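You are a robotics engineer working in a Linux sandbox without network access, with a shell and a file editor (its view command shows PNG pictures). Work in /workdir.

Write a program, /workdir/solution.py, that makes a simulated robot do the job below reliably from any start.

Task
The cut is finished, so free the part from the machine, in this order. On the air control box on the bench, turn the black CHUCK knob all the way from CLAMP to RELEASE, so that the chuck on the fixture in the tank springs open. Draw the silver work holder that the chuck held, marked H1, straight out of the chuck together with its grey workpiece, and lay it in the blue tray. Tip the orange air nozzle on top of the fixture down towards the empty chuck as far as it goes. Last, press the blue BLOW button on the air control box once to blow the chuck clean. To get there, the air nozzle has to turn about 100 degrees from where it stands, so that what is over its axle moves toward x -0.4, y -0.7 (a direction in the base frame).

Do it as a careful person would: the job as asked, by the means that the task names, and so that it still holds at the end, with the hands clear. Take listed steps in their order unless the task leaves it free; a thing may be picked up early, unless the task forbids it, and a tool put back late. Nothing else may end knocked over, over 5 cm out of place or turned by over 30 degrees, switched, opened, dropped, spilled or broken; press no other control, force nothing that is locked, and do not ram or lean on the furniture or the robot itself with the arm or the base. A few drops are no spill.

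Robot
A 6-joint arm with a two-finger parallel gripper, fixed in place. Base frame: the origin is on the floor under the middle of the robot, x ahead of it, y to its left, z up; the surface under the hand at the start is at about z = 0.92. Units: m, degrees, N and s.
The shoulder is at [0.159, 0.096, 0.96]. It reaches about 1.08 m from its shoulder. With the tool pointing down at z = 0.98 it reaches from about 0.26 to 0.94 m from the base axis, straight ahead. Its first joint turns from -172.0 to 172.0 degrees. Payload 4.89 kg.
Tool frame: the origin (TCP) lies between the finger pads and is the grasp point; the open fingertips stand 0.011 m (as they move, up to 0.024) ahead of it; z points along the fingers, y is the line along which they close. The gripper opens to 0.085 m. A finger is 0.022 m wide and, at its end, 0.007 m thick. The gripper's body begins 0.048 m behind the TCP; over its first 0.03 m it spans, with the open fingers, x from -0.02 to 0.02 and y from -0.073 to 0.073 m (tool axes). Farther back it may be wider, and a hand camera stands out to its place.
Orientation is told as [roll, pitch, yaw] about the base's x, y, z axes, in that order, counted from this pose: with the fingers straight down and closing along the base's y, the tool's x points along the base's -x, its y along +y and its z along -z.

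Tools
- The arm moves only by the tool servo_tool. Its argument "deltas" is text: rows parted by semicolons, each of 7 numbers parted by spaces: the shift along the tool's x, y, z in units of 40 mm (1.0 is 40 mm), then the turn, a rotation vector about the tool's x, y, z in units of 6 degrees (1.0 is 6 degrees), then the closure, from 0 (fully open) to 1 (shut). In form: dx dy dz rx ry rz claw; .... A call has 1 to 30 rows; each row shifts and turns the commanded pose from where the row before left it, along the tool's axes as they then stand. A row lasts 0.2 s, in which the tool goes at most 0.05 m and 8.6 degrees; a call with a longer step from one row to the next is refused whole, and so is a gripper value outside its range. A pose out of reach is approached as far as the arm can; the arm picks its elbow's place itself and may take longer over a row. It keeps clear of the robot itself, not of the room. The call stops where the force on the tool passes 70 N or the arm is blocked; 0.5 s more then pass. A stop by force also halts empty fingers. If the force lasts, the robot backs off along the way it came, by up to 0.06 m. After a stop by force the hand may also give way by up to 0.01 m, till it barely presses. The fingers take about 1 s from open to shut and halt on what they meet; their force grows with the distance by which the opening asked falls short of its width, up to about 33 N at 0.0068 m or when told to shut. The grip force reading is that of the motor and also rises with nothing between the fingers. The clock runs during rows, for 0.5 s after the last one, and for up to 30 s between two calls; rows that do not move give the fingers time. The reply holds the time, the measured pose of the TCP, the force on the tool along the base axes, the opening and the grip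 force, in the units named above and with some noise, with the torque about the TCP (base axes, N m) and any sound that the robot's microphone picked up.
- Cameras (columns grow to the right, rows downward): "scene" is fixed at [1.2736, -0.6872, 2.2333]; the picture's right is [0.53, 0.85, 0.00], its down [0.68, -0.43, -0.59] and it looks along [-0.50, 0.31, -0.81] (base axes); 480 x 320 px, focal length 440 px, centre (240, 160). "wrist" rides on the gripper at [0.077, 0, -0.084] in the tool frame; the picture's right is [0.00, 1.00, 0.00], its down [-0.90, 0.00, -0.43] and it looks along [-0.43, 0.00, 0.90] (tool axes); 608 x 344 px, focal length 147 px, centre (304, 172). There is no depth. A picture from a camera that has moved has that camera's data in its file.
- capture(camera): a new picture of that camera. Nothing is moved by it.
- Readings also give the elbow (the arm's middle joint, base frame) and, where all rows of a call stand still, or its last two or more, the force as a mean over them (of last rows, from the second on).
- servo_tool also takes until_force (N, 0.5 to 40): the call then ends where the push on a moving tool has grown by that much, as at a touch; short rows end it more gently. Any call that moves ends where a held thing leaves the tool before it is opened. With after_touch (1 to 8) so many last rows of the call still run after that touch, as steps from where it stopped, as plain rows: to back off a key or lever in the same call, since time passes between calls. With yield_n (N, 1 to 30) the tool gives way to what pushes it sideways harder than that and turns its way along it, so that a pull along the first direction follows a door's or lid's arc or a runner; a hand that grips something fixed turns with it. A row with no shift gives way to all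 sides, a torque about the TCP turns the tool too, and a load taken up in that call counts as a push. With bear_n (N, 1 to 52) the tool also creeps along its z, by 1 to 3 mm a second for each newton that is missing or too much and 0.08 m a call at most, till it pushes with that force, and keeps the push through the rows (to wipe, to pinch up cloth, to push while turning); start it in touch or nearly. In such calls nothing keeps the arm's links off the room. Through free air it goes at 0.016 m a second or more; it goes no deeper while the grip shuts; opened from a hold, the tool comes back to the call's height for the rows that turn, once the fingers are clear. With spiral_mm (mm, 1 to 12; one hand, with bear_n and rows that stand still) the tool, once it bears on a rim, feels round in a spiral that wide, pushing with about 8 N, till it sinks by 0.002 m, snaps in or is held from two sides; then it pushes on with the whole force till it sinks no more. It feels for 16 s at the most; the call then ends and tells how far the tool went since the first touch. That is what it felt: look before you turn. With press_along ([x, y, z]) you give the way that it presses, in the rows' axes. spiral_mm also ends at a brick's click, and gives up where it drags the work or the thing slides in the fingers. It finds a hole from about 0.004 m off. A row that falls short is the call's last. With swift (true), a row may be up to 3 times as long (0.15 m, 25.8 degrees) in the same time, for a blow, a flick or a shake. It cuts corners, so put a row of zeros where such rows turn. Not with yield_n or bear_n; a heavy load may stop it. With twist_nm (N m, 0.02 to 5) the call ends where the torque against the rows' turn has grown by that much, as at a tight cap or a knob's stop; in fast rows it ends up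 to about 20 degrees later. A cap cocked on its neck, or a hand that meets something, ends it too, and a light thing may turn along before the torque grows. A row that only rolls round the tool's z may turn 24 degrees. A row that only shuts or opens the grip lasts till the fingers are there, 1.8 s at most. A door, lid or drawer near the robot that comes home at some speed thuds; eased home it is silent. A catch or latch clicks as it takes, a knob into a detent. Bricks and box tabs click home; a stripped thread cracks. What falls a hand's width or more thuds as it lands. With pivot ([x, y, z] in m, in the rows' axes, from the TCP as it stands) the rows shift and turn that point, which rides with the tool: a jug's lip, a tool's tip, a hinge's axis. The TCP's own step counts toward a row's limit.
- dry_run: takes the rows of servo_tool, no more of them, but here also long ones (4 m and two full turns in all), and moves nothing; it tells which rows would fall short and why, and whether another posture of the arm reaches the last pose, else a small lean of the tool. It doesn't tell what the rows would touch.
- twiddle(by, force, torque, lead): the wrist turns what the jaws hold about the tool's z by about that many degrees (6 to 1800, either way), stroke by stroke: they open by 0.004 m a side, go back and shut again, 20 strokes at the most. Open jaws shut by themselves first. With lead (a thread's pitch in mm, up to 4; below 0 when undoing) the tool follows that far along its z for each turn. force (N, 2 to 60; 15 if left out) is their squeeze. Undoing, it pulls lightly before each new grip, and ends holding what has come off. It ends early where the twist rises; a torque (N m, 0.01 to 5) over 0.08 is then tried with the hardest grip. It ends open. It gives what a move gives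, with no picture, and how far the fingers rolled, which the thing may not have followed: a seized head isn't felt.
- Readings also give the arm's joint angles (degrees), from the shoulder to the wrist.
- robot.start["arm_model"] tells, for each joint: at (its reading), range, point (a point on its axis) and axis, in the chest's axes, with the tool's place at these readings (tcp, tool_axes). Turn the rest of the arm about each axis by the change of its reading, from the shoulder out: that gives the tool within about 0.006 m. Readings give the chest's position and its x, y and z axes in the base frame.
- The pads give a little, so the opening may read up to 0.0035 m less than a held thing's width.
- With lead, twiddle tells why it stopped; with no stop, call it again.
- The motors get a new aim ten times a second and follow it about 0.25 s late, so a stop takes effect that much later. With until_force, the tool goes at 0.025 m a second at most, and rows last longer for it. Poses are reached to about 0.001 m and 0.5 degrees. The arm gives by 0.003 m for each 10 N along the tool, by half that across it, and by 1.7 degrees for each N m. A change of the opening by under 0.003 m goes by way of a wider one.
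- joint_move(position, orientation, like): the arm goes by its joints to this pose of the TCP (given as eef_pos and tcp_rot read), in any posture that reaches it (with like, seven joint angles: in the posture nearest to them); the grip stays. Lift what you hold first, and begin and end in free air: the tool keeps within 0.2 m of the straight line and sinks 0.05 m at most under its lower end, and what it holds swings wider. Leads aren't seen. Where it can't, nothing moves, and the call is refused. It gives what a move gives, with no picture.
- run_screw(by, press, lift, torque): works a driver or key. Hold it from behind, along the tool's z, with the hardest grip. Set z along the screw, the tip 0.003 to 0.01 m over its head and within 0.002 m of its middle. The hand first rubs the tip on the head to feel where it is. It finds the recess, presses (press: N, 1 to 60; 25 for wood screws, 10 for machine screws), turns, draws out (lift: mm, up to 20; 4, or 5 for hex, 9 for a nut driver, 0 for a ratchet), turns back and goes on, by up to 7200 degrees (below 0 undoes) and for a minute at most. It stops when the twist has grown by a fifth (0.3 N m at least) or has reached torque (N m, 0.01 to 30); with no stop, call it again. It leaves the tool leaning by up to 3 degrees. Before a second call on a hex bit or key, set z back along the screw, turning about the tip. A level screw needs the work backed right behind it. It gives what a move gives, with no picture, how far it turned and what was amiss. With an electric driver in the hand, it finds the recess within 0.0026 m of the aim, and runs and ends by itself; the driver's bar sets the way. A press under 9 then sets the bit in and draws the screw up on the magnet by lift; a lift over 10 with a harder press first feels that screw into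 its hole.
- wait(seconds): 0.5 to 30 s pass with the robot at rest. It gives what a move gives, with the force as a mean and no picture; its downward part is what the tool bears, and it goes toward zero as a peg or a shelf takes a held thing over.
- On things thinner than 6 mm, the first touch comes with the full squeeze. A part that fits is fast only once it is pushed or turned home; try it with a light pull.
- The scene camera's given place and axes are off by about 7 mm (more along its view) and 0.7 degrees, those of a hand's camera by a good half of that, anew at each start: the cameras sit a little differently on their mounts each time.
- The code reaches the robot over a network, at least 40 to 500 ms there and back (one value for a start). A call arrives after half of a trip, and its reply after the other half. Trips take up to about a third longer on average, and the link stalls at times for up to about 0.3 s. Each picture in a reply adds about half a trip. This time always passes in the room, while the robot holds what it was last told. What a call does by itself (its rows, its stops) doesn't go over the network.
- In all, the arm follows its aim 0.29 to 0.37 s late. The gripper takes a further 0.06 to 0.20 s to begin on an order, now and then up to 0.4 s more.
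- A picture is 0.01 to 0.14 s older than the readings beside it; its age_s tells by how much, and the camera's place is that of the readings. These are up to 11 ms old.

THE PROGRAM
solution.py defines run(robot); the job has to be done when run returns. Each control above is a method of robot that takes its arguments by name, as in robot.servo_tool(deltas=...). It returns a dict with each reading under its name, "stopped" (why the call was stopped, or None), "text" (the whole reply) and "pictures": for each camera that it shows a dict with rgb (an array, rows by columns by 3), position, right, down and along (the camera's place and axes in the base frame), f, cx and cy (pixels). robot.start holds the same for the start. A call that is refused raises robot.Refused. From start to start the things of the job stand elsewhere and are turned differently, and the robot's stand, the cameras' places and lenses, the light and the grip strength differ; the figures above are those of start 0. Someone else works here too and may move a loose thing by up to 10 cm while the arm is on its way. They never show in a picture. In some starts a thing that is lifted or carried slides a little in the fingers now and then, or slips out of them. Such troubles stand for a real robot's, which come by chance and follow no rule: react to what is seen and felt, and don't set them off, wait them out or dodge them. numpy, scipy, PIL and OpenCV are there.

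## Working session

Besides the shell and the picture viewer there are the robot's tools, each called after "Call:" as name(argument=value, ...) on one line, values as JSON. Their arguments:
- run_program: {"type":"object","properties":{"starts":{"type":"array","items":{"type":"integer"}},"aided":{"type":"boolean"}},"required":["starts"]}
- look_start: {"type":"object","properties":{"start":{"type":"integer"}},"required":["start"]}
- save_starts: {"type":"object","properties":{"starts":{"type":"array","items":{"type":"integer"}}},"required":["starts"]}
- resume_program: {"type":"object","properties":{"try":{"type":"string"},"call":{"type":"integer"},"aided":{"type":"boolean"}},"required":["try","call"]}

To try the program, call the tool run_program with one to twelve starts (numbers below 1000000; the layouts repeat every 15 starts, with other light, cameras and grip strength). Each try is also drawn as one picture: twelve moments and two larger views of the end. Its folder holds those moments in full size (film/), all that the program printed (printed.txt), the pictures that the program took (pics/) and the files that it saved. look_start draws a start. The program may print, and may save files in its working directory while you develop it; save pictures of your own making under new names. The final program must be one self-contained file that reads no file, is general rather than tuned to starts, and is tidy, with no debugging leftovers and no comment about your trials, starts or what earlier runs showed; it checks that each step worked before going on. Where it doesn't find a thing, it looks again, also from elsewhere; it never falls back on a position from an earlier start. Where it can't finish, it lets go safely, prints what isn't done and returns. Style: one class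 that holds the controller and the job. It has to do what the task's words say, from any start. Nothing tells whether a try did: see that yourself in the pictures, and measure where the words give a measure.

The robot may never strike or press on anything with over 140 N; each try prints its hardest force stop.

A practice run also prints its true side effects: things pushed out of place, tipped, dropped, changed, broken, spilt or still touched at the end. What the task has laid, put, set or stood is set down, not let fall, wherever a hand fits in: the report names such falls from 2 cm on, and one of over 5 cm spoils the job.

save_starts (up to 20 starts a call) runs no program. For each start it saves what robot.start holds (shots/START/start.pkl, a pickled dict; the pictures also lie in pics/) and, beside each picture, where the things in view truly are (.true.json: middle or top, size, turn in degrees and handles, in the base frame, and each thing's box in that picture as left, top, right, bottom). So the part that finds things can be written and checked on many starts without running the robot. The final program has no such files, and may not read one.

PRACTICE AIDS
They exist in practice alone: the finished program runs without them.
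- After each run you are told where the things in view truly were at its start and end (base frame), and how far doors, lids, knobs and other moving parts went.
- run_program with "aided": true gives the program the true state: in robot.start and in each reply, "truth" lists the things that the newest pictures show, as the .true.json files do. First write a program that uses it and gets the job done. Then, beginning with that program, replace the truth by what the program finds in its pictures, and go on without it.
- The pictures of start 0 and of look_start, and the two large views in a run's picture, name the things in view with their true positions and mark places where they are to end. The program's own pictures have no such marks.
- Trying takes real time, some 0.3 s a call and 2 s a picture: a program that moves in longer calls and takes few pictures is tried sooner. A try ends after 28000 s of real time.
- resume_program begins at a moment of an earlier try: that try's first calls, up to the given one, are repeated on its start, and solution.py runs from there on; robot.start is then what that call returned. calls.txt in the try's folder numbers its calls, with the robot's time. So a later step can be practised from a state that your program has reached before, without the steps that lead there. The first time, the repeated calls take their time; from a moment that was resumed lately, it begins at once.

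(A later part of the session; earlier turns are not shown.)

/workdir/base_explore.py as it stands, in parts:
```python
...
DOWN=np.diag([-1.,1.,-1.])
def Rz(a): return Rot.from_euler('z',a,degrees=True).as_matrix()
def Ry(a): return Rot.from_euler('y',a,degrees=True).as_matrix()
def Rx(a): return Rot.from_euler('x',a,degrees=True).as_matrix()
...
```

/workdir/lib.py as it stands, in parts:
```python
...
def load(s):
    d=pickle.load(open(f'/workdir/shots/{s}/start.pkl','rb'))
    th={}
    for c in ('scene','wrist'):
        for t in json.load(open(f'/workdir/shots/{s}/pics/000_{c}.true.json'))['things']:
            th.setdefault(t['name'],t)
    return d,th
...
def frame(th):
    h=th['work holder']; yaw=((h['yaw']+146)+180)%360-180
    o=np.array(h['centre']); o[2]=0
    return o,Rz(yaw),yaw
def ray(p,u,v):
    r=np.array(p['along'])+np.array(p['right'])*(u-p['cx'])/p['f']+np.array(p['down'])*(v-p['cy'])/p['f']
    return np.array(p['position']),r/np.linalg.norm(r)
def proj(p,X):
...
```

View /workdir/pics/a.png

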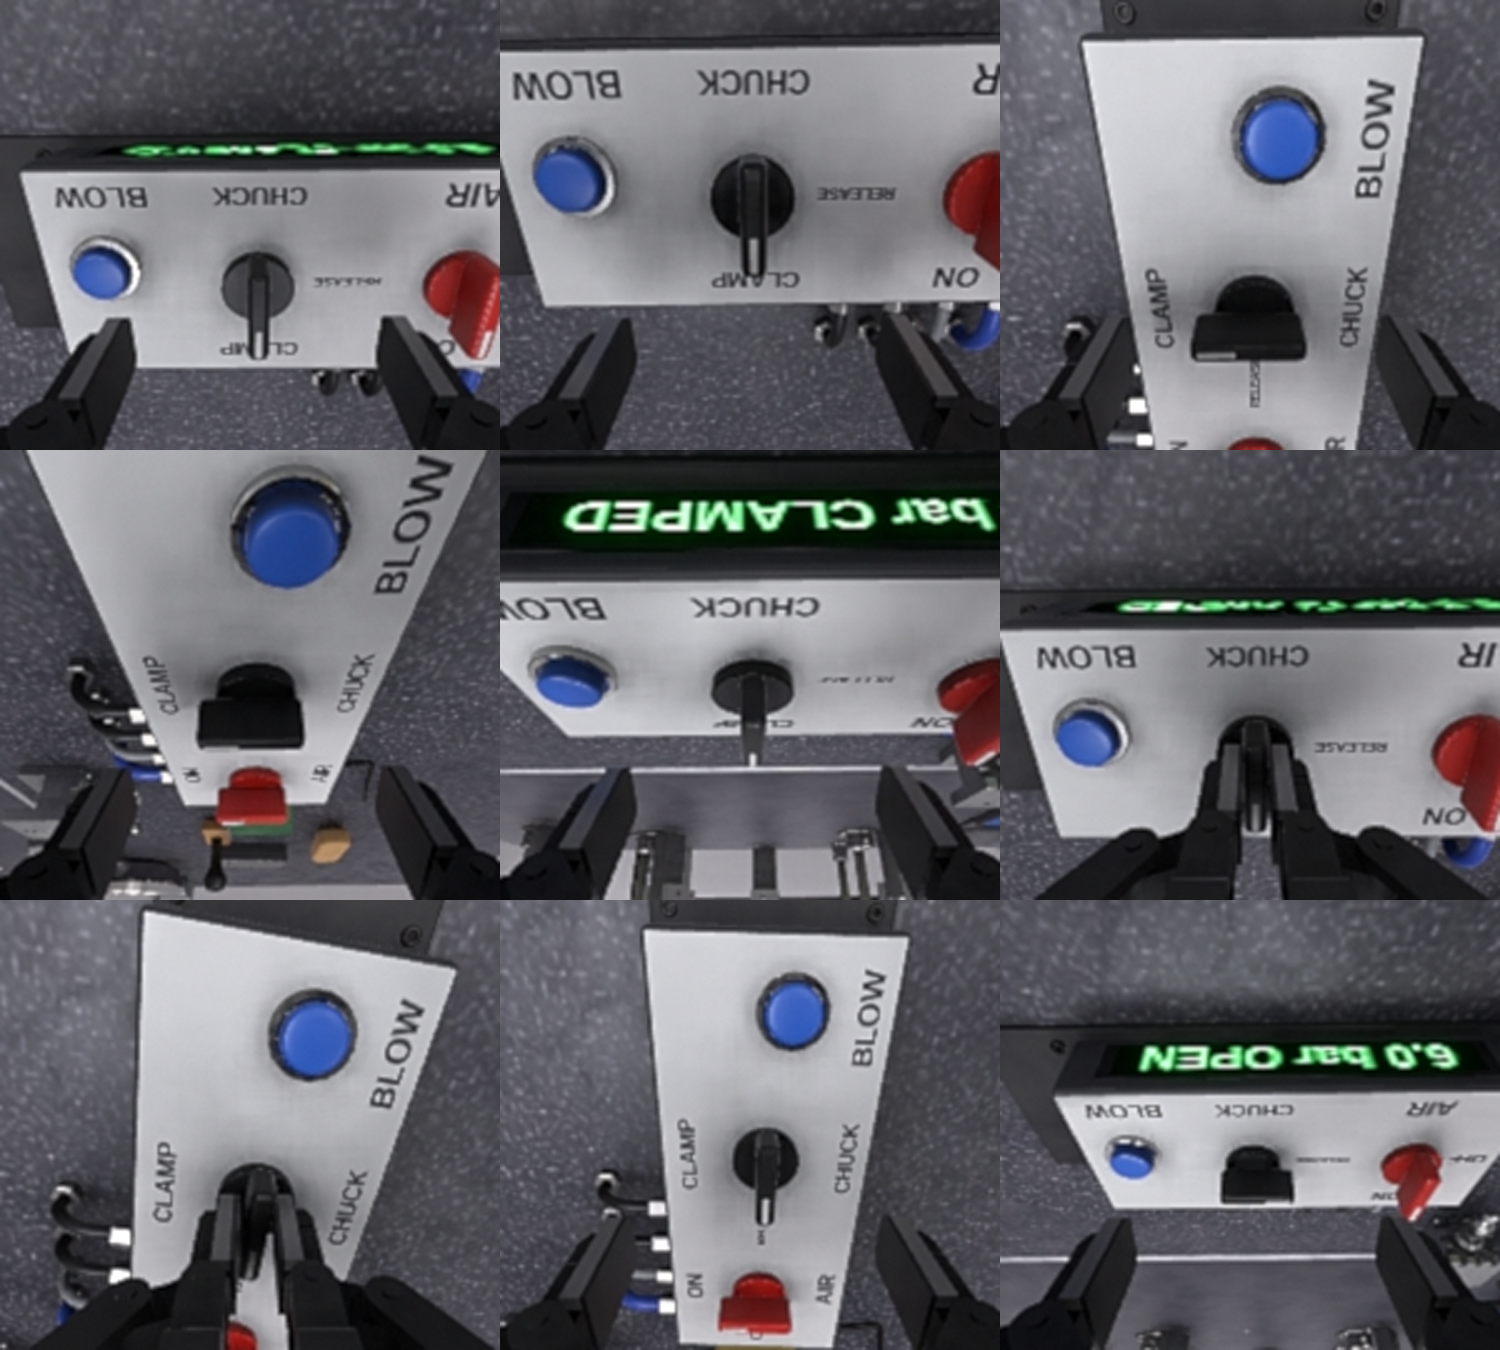

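View /workdir/pics/b.png

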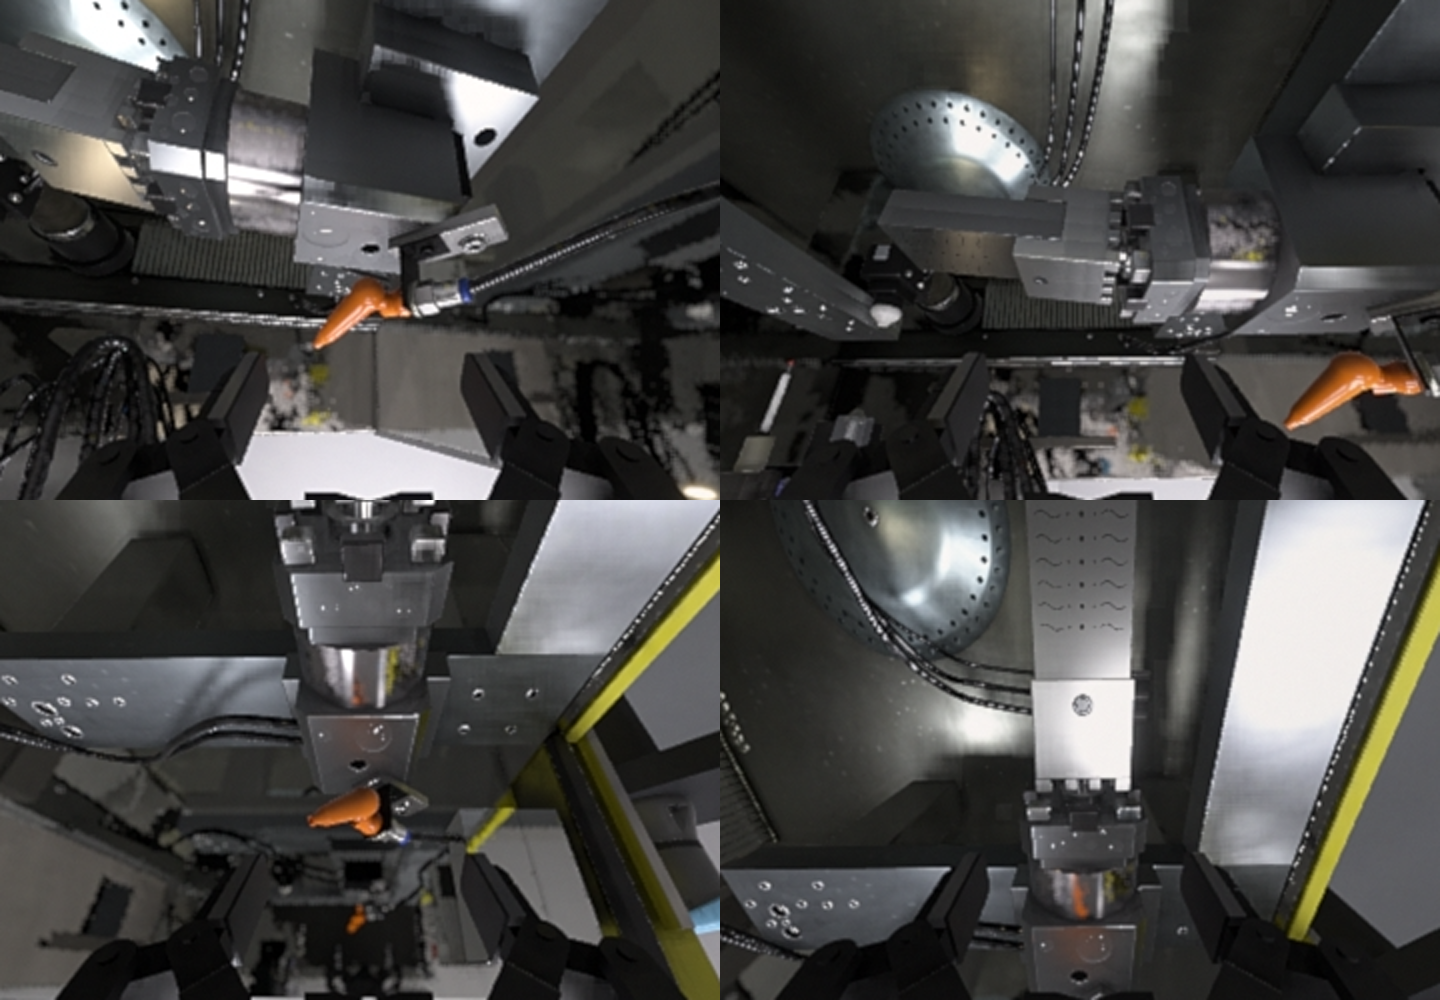

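View /workdir/pics/c.png

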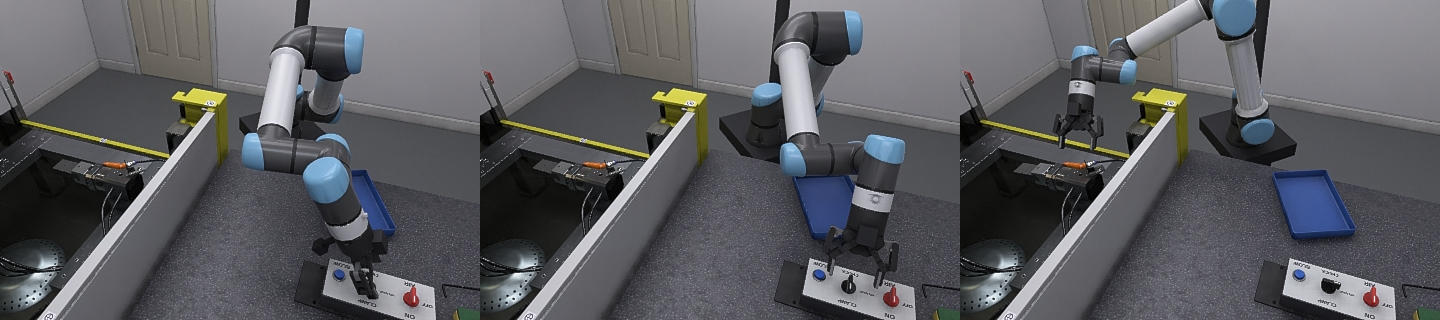

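```bash
cd /workdir; cat > kin.py <<'E'
from lib import *
from base_explore import Rx,Ry,DOWN
Z=np.array([0,0,1.])
def unit(v): return v/np.linalg.norm(v)
def ik(S,p,R):
    z=R[:,2];W=p-.242*z;d=W-S;rho=np.hypot(*d[:2])
    q1=np.arctan2(d[1],d[0])-np.arcsin(.134/rho)
    u=np.array([np.cos(q1),np.sin(q1),0]);n=np.cross(Z,u);a=unit(np.cross(z,n))
    P4=W-.1*a-.134*n;e=P4-S;L=np.linalg.norm(e)
    c=np.clip((.425**2+L*L-.392**2)/(2*.425*L),-1,1);el=np.arctan2(e[2],e@u)+np.arccos(c)
    E=S+.425*(np.cos(el)*u+np.sin(el)*Z)
    caps=[(S+.138*n,E+.138*n,.055),(E+.02*n,E+.147*n,.06),(E+.007*n,P4+.007*n,.04),(P4-.013*n,P4+.134*n,.042),(P4+.134*n,W,.042),(W-.02*z,p-.08*z,.042)]
    q6=np.degrees(np.arctan2(a@R[:,1],-a@R[:,0]))
    return .817-L,caps,np.degrees(q1),np.degrees(np.arccos(z@n)),q6
BOX=[((-.295,.21,0),(-.2,.37,1.135)),((-.295,.32,0),(.66,.37,1.13)),((.14,-.6,1.23),(.8,.05,1.64)),((-.27,.37,0),(1,2,.95)),((-.29,-.8,0),(-.22,.3,.84))]
def clear(caps):
    out=[]
    for a,b,r in caps:
        P=np.linspace(a,b,25)
        out.append([np.linalg.norm(np.maximum(np.maximum(np.array(lo)-P,P-np.array(hi)),0),axis=1).min()-r for lo,hi in BOX])
    out=np.array(out);return out.min(),np.unravel_index(out.argmin(),out.shape)
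if __name__=='__main__':
  for s in range(15):
    d,th=load(s);o,M,y=frame(th);S=M.T@(np.array([.06,0,.96])-o)
    print('start',s,'dist %.3f'%np.hypot(*(np.array([.149,.864])-S[:2])))
    for sl in (0,8,15):
        row=[]
        for t in (0,20,30,40,45,50,55):
            m=[];c=[]
            for a in np.linspace(0,98,8):
                R=Rz(a)@Rx(sl*np.clip((40-a)/40,-1,1))@Ry(-t)@DOWN
                p=np.array([.149,.864,.989])-.016*R[:,2]
                r=ik(S,p,R);m.append(r[0]);c.append(clear(r[1])[0])
            row.append('%4d/%4d/%4d'%(m[0]*1000,m[-1]*1000,min(c)*1000))
        print('   s',sl,' | '.join(row))
E
python3 kin.py
```

```text
start 0 dist 0.918
   s 0  -40/ -40/  76 |   33/   7/  37 |   66/  30/  30 |   94/  52/  30 |  106/  62/  29 |  115/  71/  28 |  122/  79/  25
   s 8  -16/  -7/  65 |   55/  39/  51 |   86/  60/  49 |  111/  78/  47 |  121/  86/  44 |  129/  92/  40 |  134/  98/  35
   s 15    4/  21/  47 |   75/  66/  65 |  104/  84/  63 |  126/  99/  58 |  135/ 105/  53 |  141/ 110/  48 |  145/ 113/  37
start 1 dist 0.997
   s 0 -116/-116/  63 |  -39/ -73/  31 |   -5/ -52/  16 |   23/ -33/   2 |   35/ -24/  -4 |   44/ -16/ -12 |   51/  -9/ -17
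   s 8  -94/ -81/  50 |  -18/ -40/  34 |   13/ -22/  19 |   39/  -7/   5 |   49/   0/  -1 |   57/   5/ -11 |   63/   9/ -17
   s 15  -75/ -52/  40 |   -1/ -13/  38 |   29/   2/  19 |   52/  14/   0 |   61/  19/  -7 |   68/  22/ -14 |   73/  25/ -19
start 2 dist 0.989
   s 0 -108/-108/  72 |  -30/ -66/  40 |    3/ -46/  25 |   32/ -28/  11 |   44/ -19/   2 |   54/ -11/  -2 |   61/  -4/  -7
   s 8  -87/ -73/  60 |  -10/ -33/  44 |   21/ -16/  28 |   48/  -1/  13 |   58/   5/   3 |   66/  10/  -4 |   72/  15/ -10
   s 15  -68/ -44/  49 |    6/  -6/  47 |   37/   9/  24 |   61/  20/   7 |   70/  25/   0 |   77/  28/  -6 |   82/  30/ -12
start 3 dist 0.909
   s 0  -32/ -32/  93 |   46/  10/  68 |   80/  30/  58 |  110/  49/  52 |  122/  58/  49 |  132/  66/  46 |  140/  73/  42
   s 8  -10/   2/  91 |   66/  43/  80 |   99/  61/  74 |  126/  76/  66 |  137/  83/  62 |  145/  89/  57 |  152/  94/  51
   s 15    8/  32/  77 |   84/  71/  84 |  115/  87/  77 |  140/  99/  68 |  149/ 104/  62 |  157/ 108/  56 |  161/ 110/  50
start 4 dist 0.807
   s 0   64/  64/  93 |  149/  95/  87 |  188/ 110/  80 |  221/ 123/  70 |  235/ 129/  64 |  246/ 135/  58 |  256/ 139/  52
   s 8   82/ 101/  92 |  166/ 131/  86 |  204/ 143/  79 |  235/ 154/  69 |  248/ 158/  64 |  258/ 162/  58 |  266/ 164/  51
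   s 15   97/ 133/  89 |  181/ 161/  84 |  217/ 172/  77 |  247/ 180/  68 |  259/ 182/  62 |  268/ 184/  56 |  275/ 185/  50
start 5 dist 1.009
   s 0 -127/-127/  35 |  -52/ -80/   6 |  -20/ -58/  -7 |    7/ -37/ -20 |   19/ -28/ -26 |   28/ -19/ -33 |   34/ -11/ -39
   s 8 -104/ -93/  24 |  -31/ -49/  10 |    0/ -29/  -4 |   24/ -12/ -18 |   34/  -5/ -25 |   41/   0/ -31 |   46/   5/ -39
   s 15  -83/ -65/  14 |  -12/ -22/  14 |   16/  -5/   0 |   38/   8/ -21 |   47/  13/ -29 |   53/  17/ -36 |   56/  20/ -41
start 6 dist 0.900
   s 0  -23/ -23/  93 |   61/   8/  87 |   98/  22/  80 |  130/  36/  70 |  144/  42/  64 |  155/  48/  58 |  163/  53/  52
   s 8   -5/  13/  92 |   77/  43/  86 |  114/  55/  79 |  144/  66/  69 |  156/  70/  64 |  166/  74/  58 |  173/  77/  51
   s 15    9/  44/  89 |   92/  73/  84 |  127/  83/  77 |  155/  91/  68 |  166/  94/  62 |  175/  95/  56 |  181/  96/  50
start 7 dist 0.979
   s 0  -98/ -98/  45 |  -24/ -50/  15 |    7/ -27/   1 |   35/  -6/ -12 |   46/   2/ -21 |   55/  11/ -30 |   62/  19/ -37
   s 8  -75/ -65/  34 |   -2/ -19/  20 |   27/   1/   2 |   52/  18/ -18 |   62/  26/ -23 |   69/  32/ -28 |   74/  37/ -33
   s 15  -54/ -37/  24 |   16/   7/  16 |   44/  25/   0 |   67/  39/  -6 |   75/  44/ -10 |   81/  49/ -15 |   85/  52/ -23
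start 8 dist 0.988
   s 0 -107/-107/  34 |  -34/ -58/   6 |   -1/ -34/  -7 |   25/ -13/ -24 |   36/  -3/ -26 |   45/   5/ -36 |   52/  13/ -44
   s 8  -83/ -74/  24 |  -11/ -27/  10 |   18/  -6/  -6 |   42/  11/ -25 |   52/  19/ -34 |   59/  25/ -40 |   64/  31/ -45
   s 15  -62/ -46/  14 |    7/   0/  15 |   35/  17/ -10 |   57/  32/ -19 |   65/  37/ -23 |   71/  42/ -28 |   75/  45/ -35
start 9 dist 0.800
   s 0   70/  70/  93 |  156/ 100/  87 |  195/ 114/  80 |  229/ 126/  70 |  243/ 132/  64 |  254/ 137/  58 |  264/ 141/  52
   s 8   87/ 107/  92 |  173/ 136/  86 |  210/ 147/  79 |  242/ 157/  69 |  255/ 161/  64 |  266/ 164/  58 |  274/ 166/  51
   s 15  102/ 139/  89 |  187/ 166/  84 |  224/ 176/  77 |  254/ 183/  68 |  266/ 186/  62 |  275/ 187/  56 |  282/ 188/  50
start 10 dist 0.858
   s 0   15/  15/  93 |   95/  56/  87 |  131/  75/  80 |  161/  94/  70 |  174/ 102/  64 |  184/ 110/  58 |  192/ 117/  52
   s 8   37/  51/  92 |  115/  90/  86 |  149/ 107/  79 |  177/ 122/  69 |  189/ 128/  64 |  198/ 134/  58 |  204/ 139/  51
   s 15   55/  81/  89 |  133/ 118/  84 |  165/ 134/  77 |  191/ 146/  68 |  201/ 150/  62 |  209/ 154/  56 |  214/ 156/  50
start 11 dist 0.900
   s 0  -23/ -23/  93 |   61/   8/  87 |   98/  22/  80 |  130/  36/  70 |  144/  42/  64 |  155/  48/  58 |  163/  53/  52
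   s 8   -5/  13/  92 |   77/  43/  86 |  114/  55/  79 |  144/  66/  69 |  156/  70/  64 |  166/  74/  58 |  173/  77/  51
   s 15    9/  44/  89 |   92/  73/  84 |  127/  83/  77 |  155/  91/  68 |  166/  94/  62 |  175/  95/  56 |  181/  96/  50
start 12 dist 0.974
   s 0  -94/ -94/  -9 |  -29/ -34/ -33 |    0/  -6/ -45 |   24/  19/ -47 |   34/  30/ -34 |   42/  40/ -27 |   48/  49/ -26
   s 8  -66/ -63/ -17 |   -3/  -6/ -27 |   22/  19/ -37 |   44/  41/ -14 |   52/  50/ -10 |   58/  58/ -10 |   61/  64/ -17
   s 15  -41/ -38/ -25 |   18/  17/ -30 |   42/  40/  -7 |   60/  59/   2 |   67/  66/   2 |   71/  72/  -3 |   73/  76/ -16
start 13 dist 1.003
   s 0 -121/-121/   7 |  -51/ -68/ -19 |  -19/ -44/ -32 |    6/ -21/ -45 |   17/ -10/ -52 |   25/  -1/ -55 |   32/   6/ -60
   s 8  -96/ -89/  -2 |  -27/ -38/ -13 |    1/ -16/ -27 |   24/   2/ -44 |   33/  10/ -54 |   40/  17/ -60 |   44/  23/ -60
   s 15  -73/ -62/ -10 |   -7/ -13/  -8 |   19/   6/ -30 |   39/  22/ -47 |   47/  28/ -48 |   52/  33/ -49 |   55/  36/ -54
start 14 dist 0.988
   s 0 -107/-107/  34 |  -34/ -58/   6 |   -1/ -34/  -7 |   25/ -13/ -24 |   36/  -3/ -26 |   45/   5/ -36 |   52/  13/ -44
   s 8  -83/ -74/  24 |  -11/ -27/  10 |   18/  -6/  -6 |   42/  11/ -25 |   52/  19/ -34 |   59/  25/ -40 |   64/  31/ -45
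   s 15  -62/ -46/  14 |    7/   0/  15 |   35/  17/ -10 |   57/  32/ -19 |   65/  37/ -23 |   71/  42/ -28 |   75/  45/ -35
```

```bash
cd /workdir; cat > k2.py <<'E'
from kin import *
for s in (13,12,5):
  d,th=load(s);o,M,y=frame(th);S=M.T@(np.array([.06,0,.96])-o)
  for name,tgt,off in (('knob',[.149,.864,.989],.016),('button',[.141,.799,.978],.026)):
    print('start',s,name,'cols az',list(range(10,91,10)))
    for t in (20,30,40,50,60,70):
        row=[]
        for az in range(10,91,10):
            R=Rz(az)@Ry(-t)@DOWN
            r=ik(S,np.array(tgt)-off*R[:,2],R);c,w=clear(r[1])
            row.append('%4d/%3d(%d%d)'%(r[0]*1000,c*1000,*w))
        print(t,' '.join(row))
E
python3 k2.py
python3 -c "
from lib import *
ims=[]
for s,c,b in ((2,'wrist',(290,520,20,200)),(5,'wrist',(300,530,90,270)),(8,'wrist',(100,330,70,250)),(10,'scene',(100,215,90,180)),(3,'scene',(140,255,80,170)),(11,'scene',(160,275,125,215))):
    im=load(s)[0]['pictures'][c]['rgb'][b[2]:b[3],b[0]:b[1]]
    ims.append(cv2.resize(im,(460,360),interpolation=cv2.INTER_CUBIC))
cv2.imwrite('pics/a.png',np.vstack([np.hstack(ims[:3]),np.hstack(ims[3:])])[:,:,::-1])
"
```

```text
start 13 knob cols az [10, 20, 30, 40, 50, 60, 70, 80, 90]
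20  -41/ 22(10)  -34/ 17(10)  -29/ 11(10)  -27/  6(10)  -28/  0(10)  -31/ -4(10)  -38/ -9(10)  -47/-13(10)  -58/-16(10)
30   -6/ 30(10)    4/ 15(10)   11/  2(10)   14/ -7(10)   13/-15(10)    8/-20(10)    0/-17(10)  -12/-24(10)  -28/-29(10)
40   23/ 21(10)   37/ 12(10)   46/  6(10)   50/  1(10)   49/ -4(10)   43/-13(10)   33/-28(10)   17/-46(10)   -2/-40(10)
50   45/ 27(10)   61/ 19(10)   72/ 13(10)   78/  8(10)   77/  2(10)   71/ -5(10)   59/-16(10)   42/-35(10)   20/-60(10)
60   58/ 32(10)   76/ 20(10)   89/ 11(10)   95/  3(10)   95/ -3(10)   87/-11(10)   74/-23(10)   57/-39(10)   35/-60(10)
70   59/ -6(33)   80/ -8(33)   95/ -8(33)  102/ -8(33)  101/-19(10)   92/-31(10)   77/-46(10)   58/-60(10)   37/-60(10)
start 13 button cols az [10, 20, 30, 40, 50, 60, 70, 80, 90]
20   10/ -7(10)   17/-10(10)   21/-10(10)   23/-12(10)   21/-16(10)   17/-25(10)    9/-38(10)    0/-36(10)  -12/-39(10)
30   48/ 20(10)   58/ 25(10)   65/ 28(10)   67/ 29(10)   65/ 26(10)   59/ 20(10)   48/  9(10)   34/ -8(10)   16/-38(10)
40   81/ 39(10)   94/ 44(10)  102/ 46(20)  105/ 40(20)  103/ 33(20)   96/ 27(20)   83/ 22(21)   65/ 16(10)   43/ -6(10)
50  105/ 44(10)  121/ 44(20)  131/ 36(20)  135/ 24(20)  133/ 13(20)  124/  3(21)  110/ -5(21)   91/-10(21)   66/-13(21)
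60  119/ 36(33)  138/ 34(33)  150/ 23(20)  154/  7(20)  152/ -7(20)  142/-21(21)  127/-33(21)  107/-40(21)   82/-40(21)
70  122/-14(33)  143/-15(33)  156/-16(33)  162/-16(33)  158/-26(20)  147/-40(21)  130/-40(21)  109/-40(21)   88/-40(21)
start 12 knob cols az [10, 20, 30, 40, 50, 60, 70, 80, 90]
20  -18/  7(10)   -9/  2(10)   -3/ -2(10)    0/ -7(10)    0/-14(10)   -2/-18(10)   -6/-23(11)  -14/-27(11)  -24/-31(11)
30   15/ -1(10)   27/ -5(10)   36/ -3(10)   41/ -1(10)   42/ -1(10)   39/ -5(10)   32/-14(10)   22/-31(10)    7/-52(11)
40   43/  6(10)   58/ 10(10)   70/ 15(10)   77/ 19(10)   78/ 21(10)   75/ 19(10)   67/ 12(10)   54/  0(10)   36/-19(10)
50   64/ 12(10)   82/ 15(10)   96/ 20(10)  104/ 24(10)  107/ 25(20)  103/ 20(21)   94/ 12(21)   80/  4(21)   60/ -7(10)
60   75/ 14(10)   96/ 12(10)  112/ 14(10)  122/ 17(10)  125/ 12(20)  121/  1(21)  111/ -9(21)   95/-19(21)   75/-27(21)
70   75/ -5(33)   99/ -7(33)  118/ -8(33)  129/ -8(33)  132/ -8(33)  127/-16(21)  114/-30(21)   97/-40(21)   77/-40(10)
start 12 button cols az [10, 20, 30, 40, 50, 60, 70, 80, 90]
20   37/  8(10)   45/ 17(10)   51/ 23(10)   54/ 27(10)   54/ 27(10)   51/ 24(10)   45/ 18(10)   36/  7(10)   25/ -8(10)
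30   73/ 35(10)   85/ 45(10)   94/ 53(10)   98/ 56(10)   98/ 56(21)   94/ 50(00)   86/ 40(00)   73/ 27(00)   57/ 13(00)
40  104/ 46(10)  119/ 55(20)  130/ 51(20)  136/ 47(21)  137/ 39(21)  132/ 31(21)  122/ 26(21)  107/ 23(21)   87/ 15(00)
50  127/ 44(10)  145/ 45(20)  159/ 36(20)  166/ 27(21)  167/ 14(21)  162/  3(21)  151/ -5(21)  134/-11(21)  112/-11(21)
60  140/ 33(10)  161/ 34(20)  177/ 22(20)  186/  8(21)  187/ -8(21)  181/-23(21)  169/-36(21)  151/-40(21)  129/-40(21)
70  141/-13(33)  165/-15(33)  183/-16(33)  193/-16(33)  194/-25(21)  187/-40(21)  173/-40(21)  153/-40(21)  133/-40(21)
start 5 knob cols az [10, 20, 30, 40, 50, 60, 70, 80, 90]
20  -44/ 49(10)  -38/ 43(10)  -34/ 37(10)  -33/ 31(10)  -35/ 25(10)  -40/ 19(10)  -47/ 15(10)  -57/ 11(10)  -69/  7(10)
30   -7/ 56(10)    1/ 45(10)    6/ 32(10)    8/ 22(10)    5/ 14(10)    0/ 12(10)  -10/  5(10)  -24/  0(10)  -42/ -5(10)
40   23/ 55(10)   35/ 44(10)   42/ 35(10)   44/ 25(10)   41/ 13(10)   34/  0(10)   21/-15(10)    4/-16(10)  -17/-17(10)
50   46/ 58(53)   60/ 51(10)   69/ 41(10)   72/ 30(10)   69/ 17(10)   60/  1(10)   46/-16(10)   27/-33(10)    3/-32(10)
60   60/ 41(33)   76/ 39(33)   86/ 39(10)   90/ 25(10)   86/ 10(10)   77/ -7(10)   61/-26(10)   42/-42(10)   18/-45(10)
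70   62/ -7(33)   81/ -8(33)   93/ -8(33)   96/ -8(33)   92/ -7(33)   80/-24(10)   63/-39(10)   43/-46(10)   23/-51(10)
start 5 button cols az [10, 20, 30, 40, 50, 60, 70, 80, 90]
20    4/ 22(10)   10/ 14(10)   13/  8(10)   13/  2(10)   10/ -5(10)    5/-10(10)   -3/ -8(10)  -14/-12(10)  -27/-16(10)
30   44/ 44(10)   52/ 44(10)   57/ 42(10)   57/ 37(10)   54/ 29(10)   46/ 16(10)   34/ -2(10)   18/-27(10)   -1/-31(10)
40   77/ 63(10)   88/ 60(20)   95/ 54(20)   96/ 47(20)   91/ 38(20)   82/ 30(20)   67/ 20(20)   47/ -1(10)   23/-37(10)
50  103/ 54(53)  116/ 54(53)  124/ 46(20)  125/ 34(20)  121/ 21(20)  110/  9(20)   93/  1(20)   72/ -4(21)   44/-21(10)
60  118/ 35(33)  134/ 33(33)  143/ 33(33)  145/ 18(20)  139/  1(20)  127/-14(20)  110/-24(21)   88/-33(21)   60/-37(21)
70  122/-15(33)  140/-16(33)  150/-16(33)  152/-15(33)  145/-14(20)  131/-33(20)  112/-40(20)   91/-40(20)   68/-40(10)
```

View /workdir/pics/a.png

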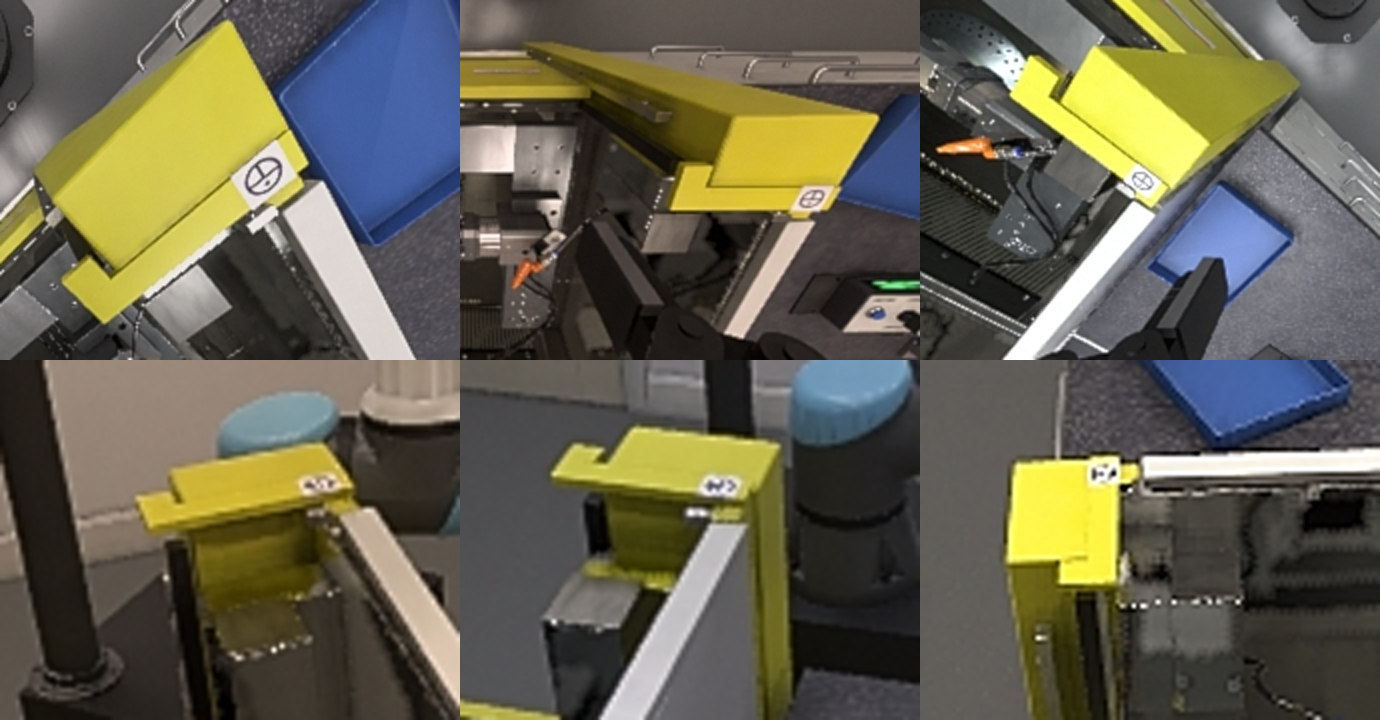

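```bash
cd /workdir; cat > vis.py <<'E'
from lib import *
from scipy.spatial.transform import Rotation as Rot
from scipy.optimize import least_squares
from scipy.ndimage import map_coordinates, gaussian_filter1d
np.set_printoptions(precision=4,suppress=True,linewidth=170)
def cam(p,cal):
    A=np.stack([p['right'],p['down'],p['along']],1)
    return np.array(p['position'])+A@cal[:3],A@Rot.from_rotvec(cal[3:6]).as_matrix()
def pr(p,X,cal):
    o,A=cam(p,cal);d=(np.atleast_2d(X)-o)@A
    f=p['f']*(1+(cal[6] if len(cal)>6 else 0))
    return d[:,:2]/np.maximum(d[:,2:],1e-3)*f+[p['cx']-.5,p['cy']-.5]
def rect(p,cal,o,M,xr,yr,z,res):
    xs=np.arange(*xr,res);ys=np.arange(*yr,res);X,Y=np.meshgrid(xs,ys,indexing='ij')
    P=np.stack([X.ravel(),Y.ravel(),np.full(X.size,z)],1)@M.T+o
    uv=pr(p,P,cal).reshape(*X.shape,2).astype(np.float32)
    return cv2.remap(p['rgb'],uv[...,0],uv[...,1],cv2.INTER_CUBIC)
HAND=np.zeros((344,608),np.uint8)
cv2.fillPoly(HAND,[np.array([(50,344),(170,232),(200,222),(238,186),(264,186),(264,262),(344,262),(344,186),(370,186),(408,222),(438,232),(558,344)])],1)
def edges(p,cal,a,b,inside,w):
    g=p['rgb'].astype(np.float32).min(2)
    P=np.linspace(a,b,42)[1:-1];uv=pr(p,P,cal)
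    t=pr(p,P+(b-a)*1e-3,cal)-uv;t/=np.linalg.norm(t,axis=1)[:,None];n=np.stack([-t[:,1],t[:,0]],1)
    n*=np.sign(((pr(p,P+(inside-P)*1e-3,cal)-uv)*n).sum(1))[:,None]
    s=np.arange(-w,w+.01,.25);Q=uv[:,None]+n[:,None]*s[None,:,None]
    ok=(map_coordinates(HAND,[Q[...,1],Q[...,0]],order=0,cval=1).max(1)==0)
    v=gaussian_filter1d(map_coordinates(g,[Q[...,1],Q[...,0]],order=1),3,axis=1,order=1,mode='nearest')*4
    k=v.argmax(1);ok&=(k>0)&(k<len(s)-1)&(v.max(1)>15)
    return Q[np.arange(len(k)),k][ok]
def runlog(run): return {l['name']:l['pic'] for l in pickle.load(open(f'/workdir/runs/{run}/log.pkl','rb'))}
E
cat > fit1.py <<'E'
from vis import *
D=runlog('004_start9');o,M,y=frame(load(9)[1])
K=np.array([.306,.761,0])
V=[D[n] for n in ('box1','box2','box3','box4','box5','box6','box7','box8','k3','k4')]
x=np.r_[np.zeros(7),0,0,.97,y,-.04,.04,-.095,.125,0]
def corners(x):
    a,b,c,d=x[11:15];return np.array([[a,c,0],[b,c,0],[b,d,0],[a,d,0]])@Rz(x[10]).T+K+[0,0,x[9]]
for w in (12,8,4,3,3):
    C=corners(x);obs=[(p,i,edges(p,x[:7],C[i],C[(i+1)%4],C.mean(0),w)) for p in V for i in range(4)]
    def res(x):
        C=corners(x);r=[]
        for p,i,q in obs:
            o_,A=cam(p,x[:7]);n=np.cross(C[i]-o_,C[(i+1)%4]-o_)@A;n/=np.hypot(*n[:2])
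            r.append((q-[303.5,171.5])@n[:2]+n[2]*p['f']*(1+x[6])-x[15])
        return np.concatenate(r+[x[7:9],x[6:7]*1e2])
    s=least_squares(res,x,loss='cauchy',f_scale=max(.3,w/8),x_scale='jac');x=s.x
    print(x,len(s.fun),np.median(abs(s.fun)))
cal=x[:7];np.save('cal004.npy',cal)
ims=[rect(D[n],cal,K,M,(-.05,.05),(-.1,.13),z,.00033) for n,z in (('box3',.97),('k3',.97),('box3',.982),('k3',.982),('box3',.996),('box4',.996))]
for im in ims:
    for yy in np.arange(-.1,.13,.01):
        for xx in np.arange(-.05,.05,.01): cv2.circle(im,(int(round((yy+.1)/.00033)),int(round((xx+.05)/.00033))),1,(0,255,0) if abs(xx)+abs(yy)>1e-6 else (255,0,0),-1)
cv2.imwrite('pics/a.png',np.vstack([np.hstack(ims[i:i+2]) for i in (0,2,4)])[:,:,::-1])
E
python3 fit1.py
```

```text
[-0.      0.      0.     -0.     -0.     -0.      0.      0.     -0.      0.97   45.     -0.04    0.0549 -0.0862  0.125   0.    ] 1113 4.752153080417448
[-0.001  -0.0005 -0.0092 -0.0019 -0.0048  0.0059  0.0004  0.     -0.      0.97   45.0113 -0.0482  0.0489 -0.0918  0.1358  0.6169] 1097 0.11695910460850789
[-0.0015 -0.0006 -0.0097 -0.0013 -0.003   0.0078 -0.0015  0.     -0.      0.97   44.9483 -0.0488  0.0491 -0.0924  0.137   0.4166] 1269 0.1078738845969871
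[-0.0015 -0.0006 -0.0096 -0.0013 -0.0028  0.008  -0.0016  0.     -0.      0.97   44.9411 -0.0487  0.0491 -0.0924  0.1369  0.4413] 1273 0.09240534165504649
[-0.0015 -0.0006 -0.0097 -0.0013 -0.0027  0.0079 -0.0015  0.     -0.      0.9701 44.9499 -0.0488  0.0491 -0.0924  0.1369  0.4278] 1273 0.07062096855831124
```

View /workdir/pics/a.png

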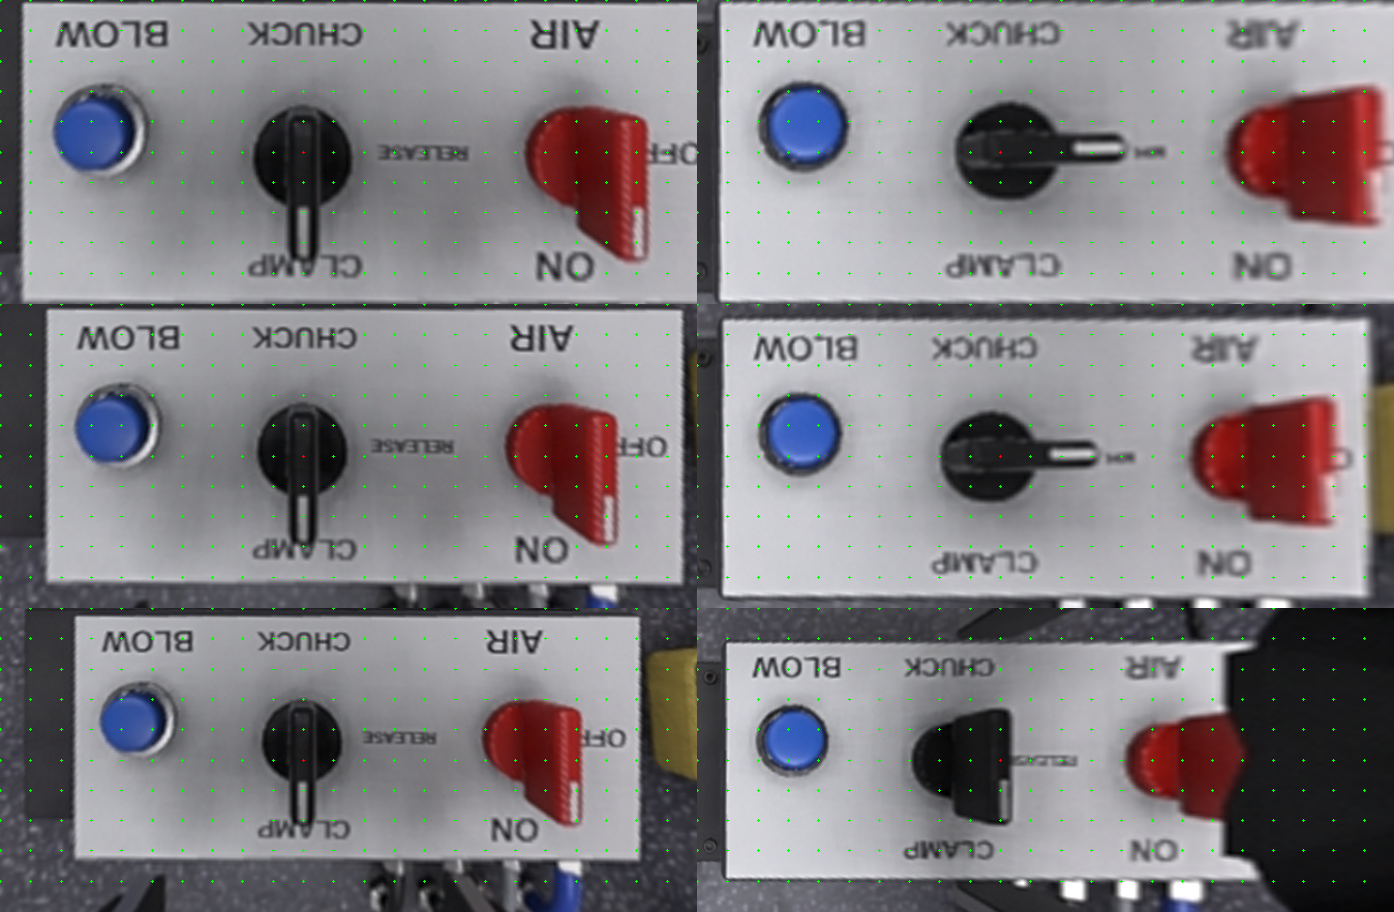

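```bash
cd /workdir; cat > fit2.py <<'E'
from vis import *
from scipy.ndimage import distance_transform_edt
D=runlog('004_start9');d,th=load(9);o,M,y=frame(th);cal=np.load('cal004.npy');D['st']=d['pictures']['wrist']
def grid(im,x0,y0,res,step):
    for yy in np.arange(np.ceil(y0/step)*step,y0+im.shape[1]*res,step):
        for xx in np.arange(np.ceil(x0/step)*step,x0+im.shape[0]*res,step): cv2.circle(im,(int(round((yy-y0)/res)),int(round((xx-x0)/res))),1,(255,0,0) if abs(xx*10-round(xx*10))+abs(yy*10-round(yy*10))<1e-4 else (0,160,255),-1)
    return im
ims=[grid(rect(D[n],cal,o,M,(-.32,-.14),(.19,.41),1.13,.0005),-.32,.19,.0005,.02) for n in ('st','fix0')]
ims+=[grid(rect(D[n],cal,o,M,(-.09,.09),(-.14,.08),.94,.0005),-.09,-.14,.0005,.02) for n in ('fix5','fix6','fix3','fix0')]
cv2.imwrite('pics/a.png',np.vstack([np.hstack(ims[i:i+3]) for i in (0,3)])[:,:,::-1])
# nozzle: union of spheres fitted to the outlines
def orange(p):
    r,g,b=p['rgb'].astype(np.float32).transpose(2,0,1);return (r>1.45*g)&(r>2*b)&(r>60)
P0=np.array([0,.12,.988]);obs=[]
for n in ('fix0','fix3','fix4','fix4b','fix6','fix7'):
    p=D[n];k,lab=cv2.connectedComponents(orange(p).astype(np.uint8));u,v=pr(p,o+M@(P0+[.008,-.008,.008]),cal)[0].round().astype(int)
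    l=lab[v-2:v+3,u-2:u+3].max();m=cv2.resize((lab==l).astype(np.float32),None,fx=4,fy=4)>.5
    c=max(cv2.findContours(m.astype(np.uint8),0,1)[0],key=len)[::3,0];c=(c+.5)/4-.5
    o_,A=cam(p,cal);r=np.c_[(c-[303.5,171.5])/p['f'],np.ones(len(c))]@A.T;r/=np.linalg.norm(r,axis=1)[:,None]
    obs.append((M.T@(o_-o),r@M))
T=np.linspace(0,1,40)
def res(x):
    C=np.vstack([x[:3]+T[:,None]*(x[3:6]-x[:3]),x[6:9]+T[:,None]*(x[9:12]-x[6:9])]);R=np.r_[np.interp(T,[0,.33,.66,1],x[12:16]),np.interp(T,[0,1],x[16:18])]
    return np.concatenate([(np.linalg.norm(np.cross((C-a)[None],r[:,None]),axis=2)-R).min(1) for a,r in obs])*1000
x=np.r_[P0,P0+[.027,-.025,.025],P0+[0,.01,0],P0+[0,.02,0],.008,.007,.006,.003,.006,.006]
s=least_squares(res,x,loss='soft_l1',f_scale=.4,x_scale=.001);x=s.x;print(x,np.median(abs(s.fun)));dd=x[3:6]-x[:3];print(np.linalg.norm(dd),dd/np.linalg.norm(dd))
for k,f in (('air nozzle','pivot'),('air nozzle','axis'),('air nozzle','handles'),('work holder','centre'),('blow button','centre'),('chuck valve','pivot')):
    a=[]
    for s in range(20):
        th=load(s)[1];o,M,_=frame(th)
        if k in th: a.append(M.T@(np.ravel(th[k][f])-(0 if f=='axis' else o)))
    print(k,f,np.mean(a,0),np.std(a,0))
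E
python3 fit2.py
```

```text
Traceback (most recent call last):
  File "/workdir/fit2.py", line 10, in <module>
    cv2.imwrite('pics/a.png',np.vstack([np.hstack(ims[i:i+3]) for i in (0,3)])[:,:,::-1])
                             ~~~~~~~~~^^^^^^^^^^^^^^^^^^^^^^^^^^^^^^^^^^^^^^^^
ValueError: all the input array dimensions except for the concatenation axis must match exactly, but along dimension 1, the array at index 0 has size 1321 and the array at index 1 has size 1323
```

View /workdir/pics/a.png

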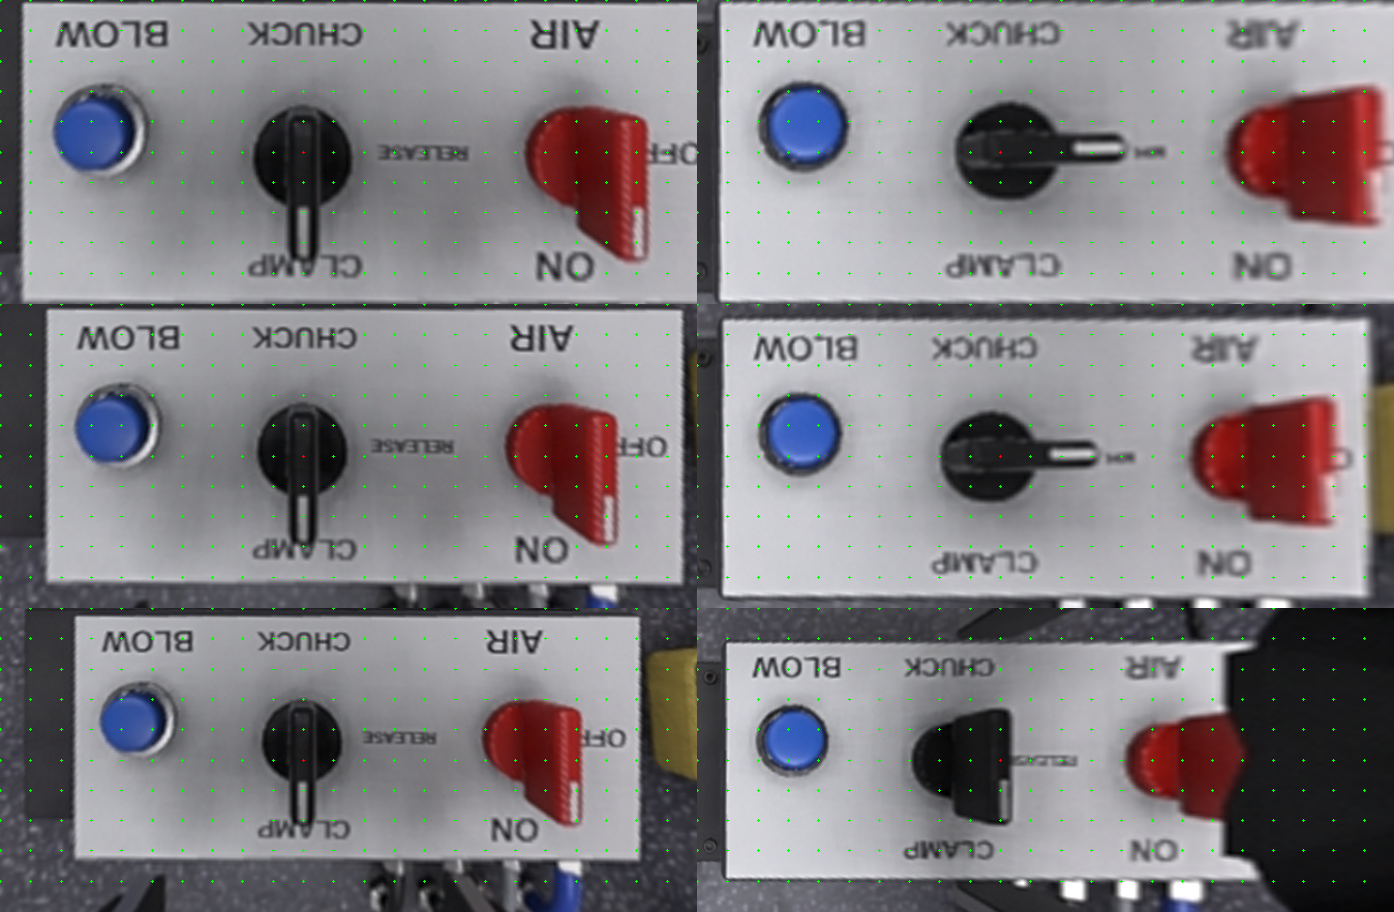

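```bash
cd /workdir; sed -i 's/xs=np.arange(\*xr,res);ys=np.arange(\*yr,res)/xs=np.arange(xr[0],xr[1]-res\/2,res);ys=np.arange(yr[0],yr[1]-res\/2,res)/' vis.py; rm pics/a.png; python3 fit2.py
```

```text
[-0.0011  0.1198  0.9873  0.0256  0.097   1.0112  0.0003  0.1356  0.9927 -0.076   0.1462  1.0235  0.0079  0.0064  0.0056  0.003   0.0077 -0.0311] 0.9636498046704657
0.04246456727833014 [ 0.6275 -0.538   0.5629]
air nozzle pivot [0.0002 0.1203 0.988 ] [0.0003 0.0004 0.    ]
air nozzle axis [ 0.7705  0.2164 -0.6   ] [0.0003 0.0042 0.    ]
air nozzle handles [0.0122 0.109  0.999 ] [0.0004 0.0004 0.    ]
work holder centre [0.    0.    0.915] [0. 0. 0.]
blow button centre [0.1407 0.7992 0.977 ] [0.0004 0.0005 0.    ]
chuck valve pivot [0.1487 0.8643 0.97  ] [0.0004 0.0003 0.    ]
```

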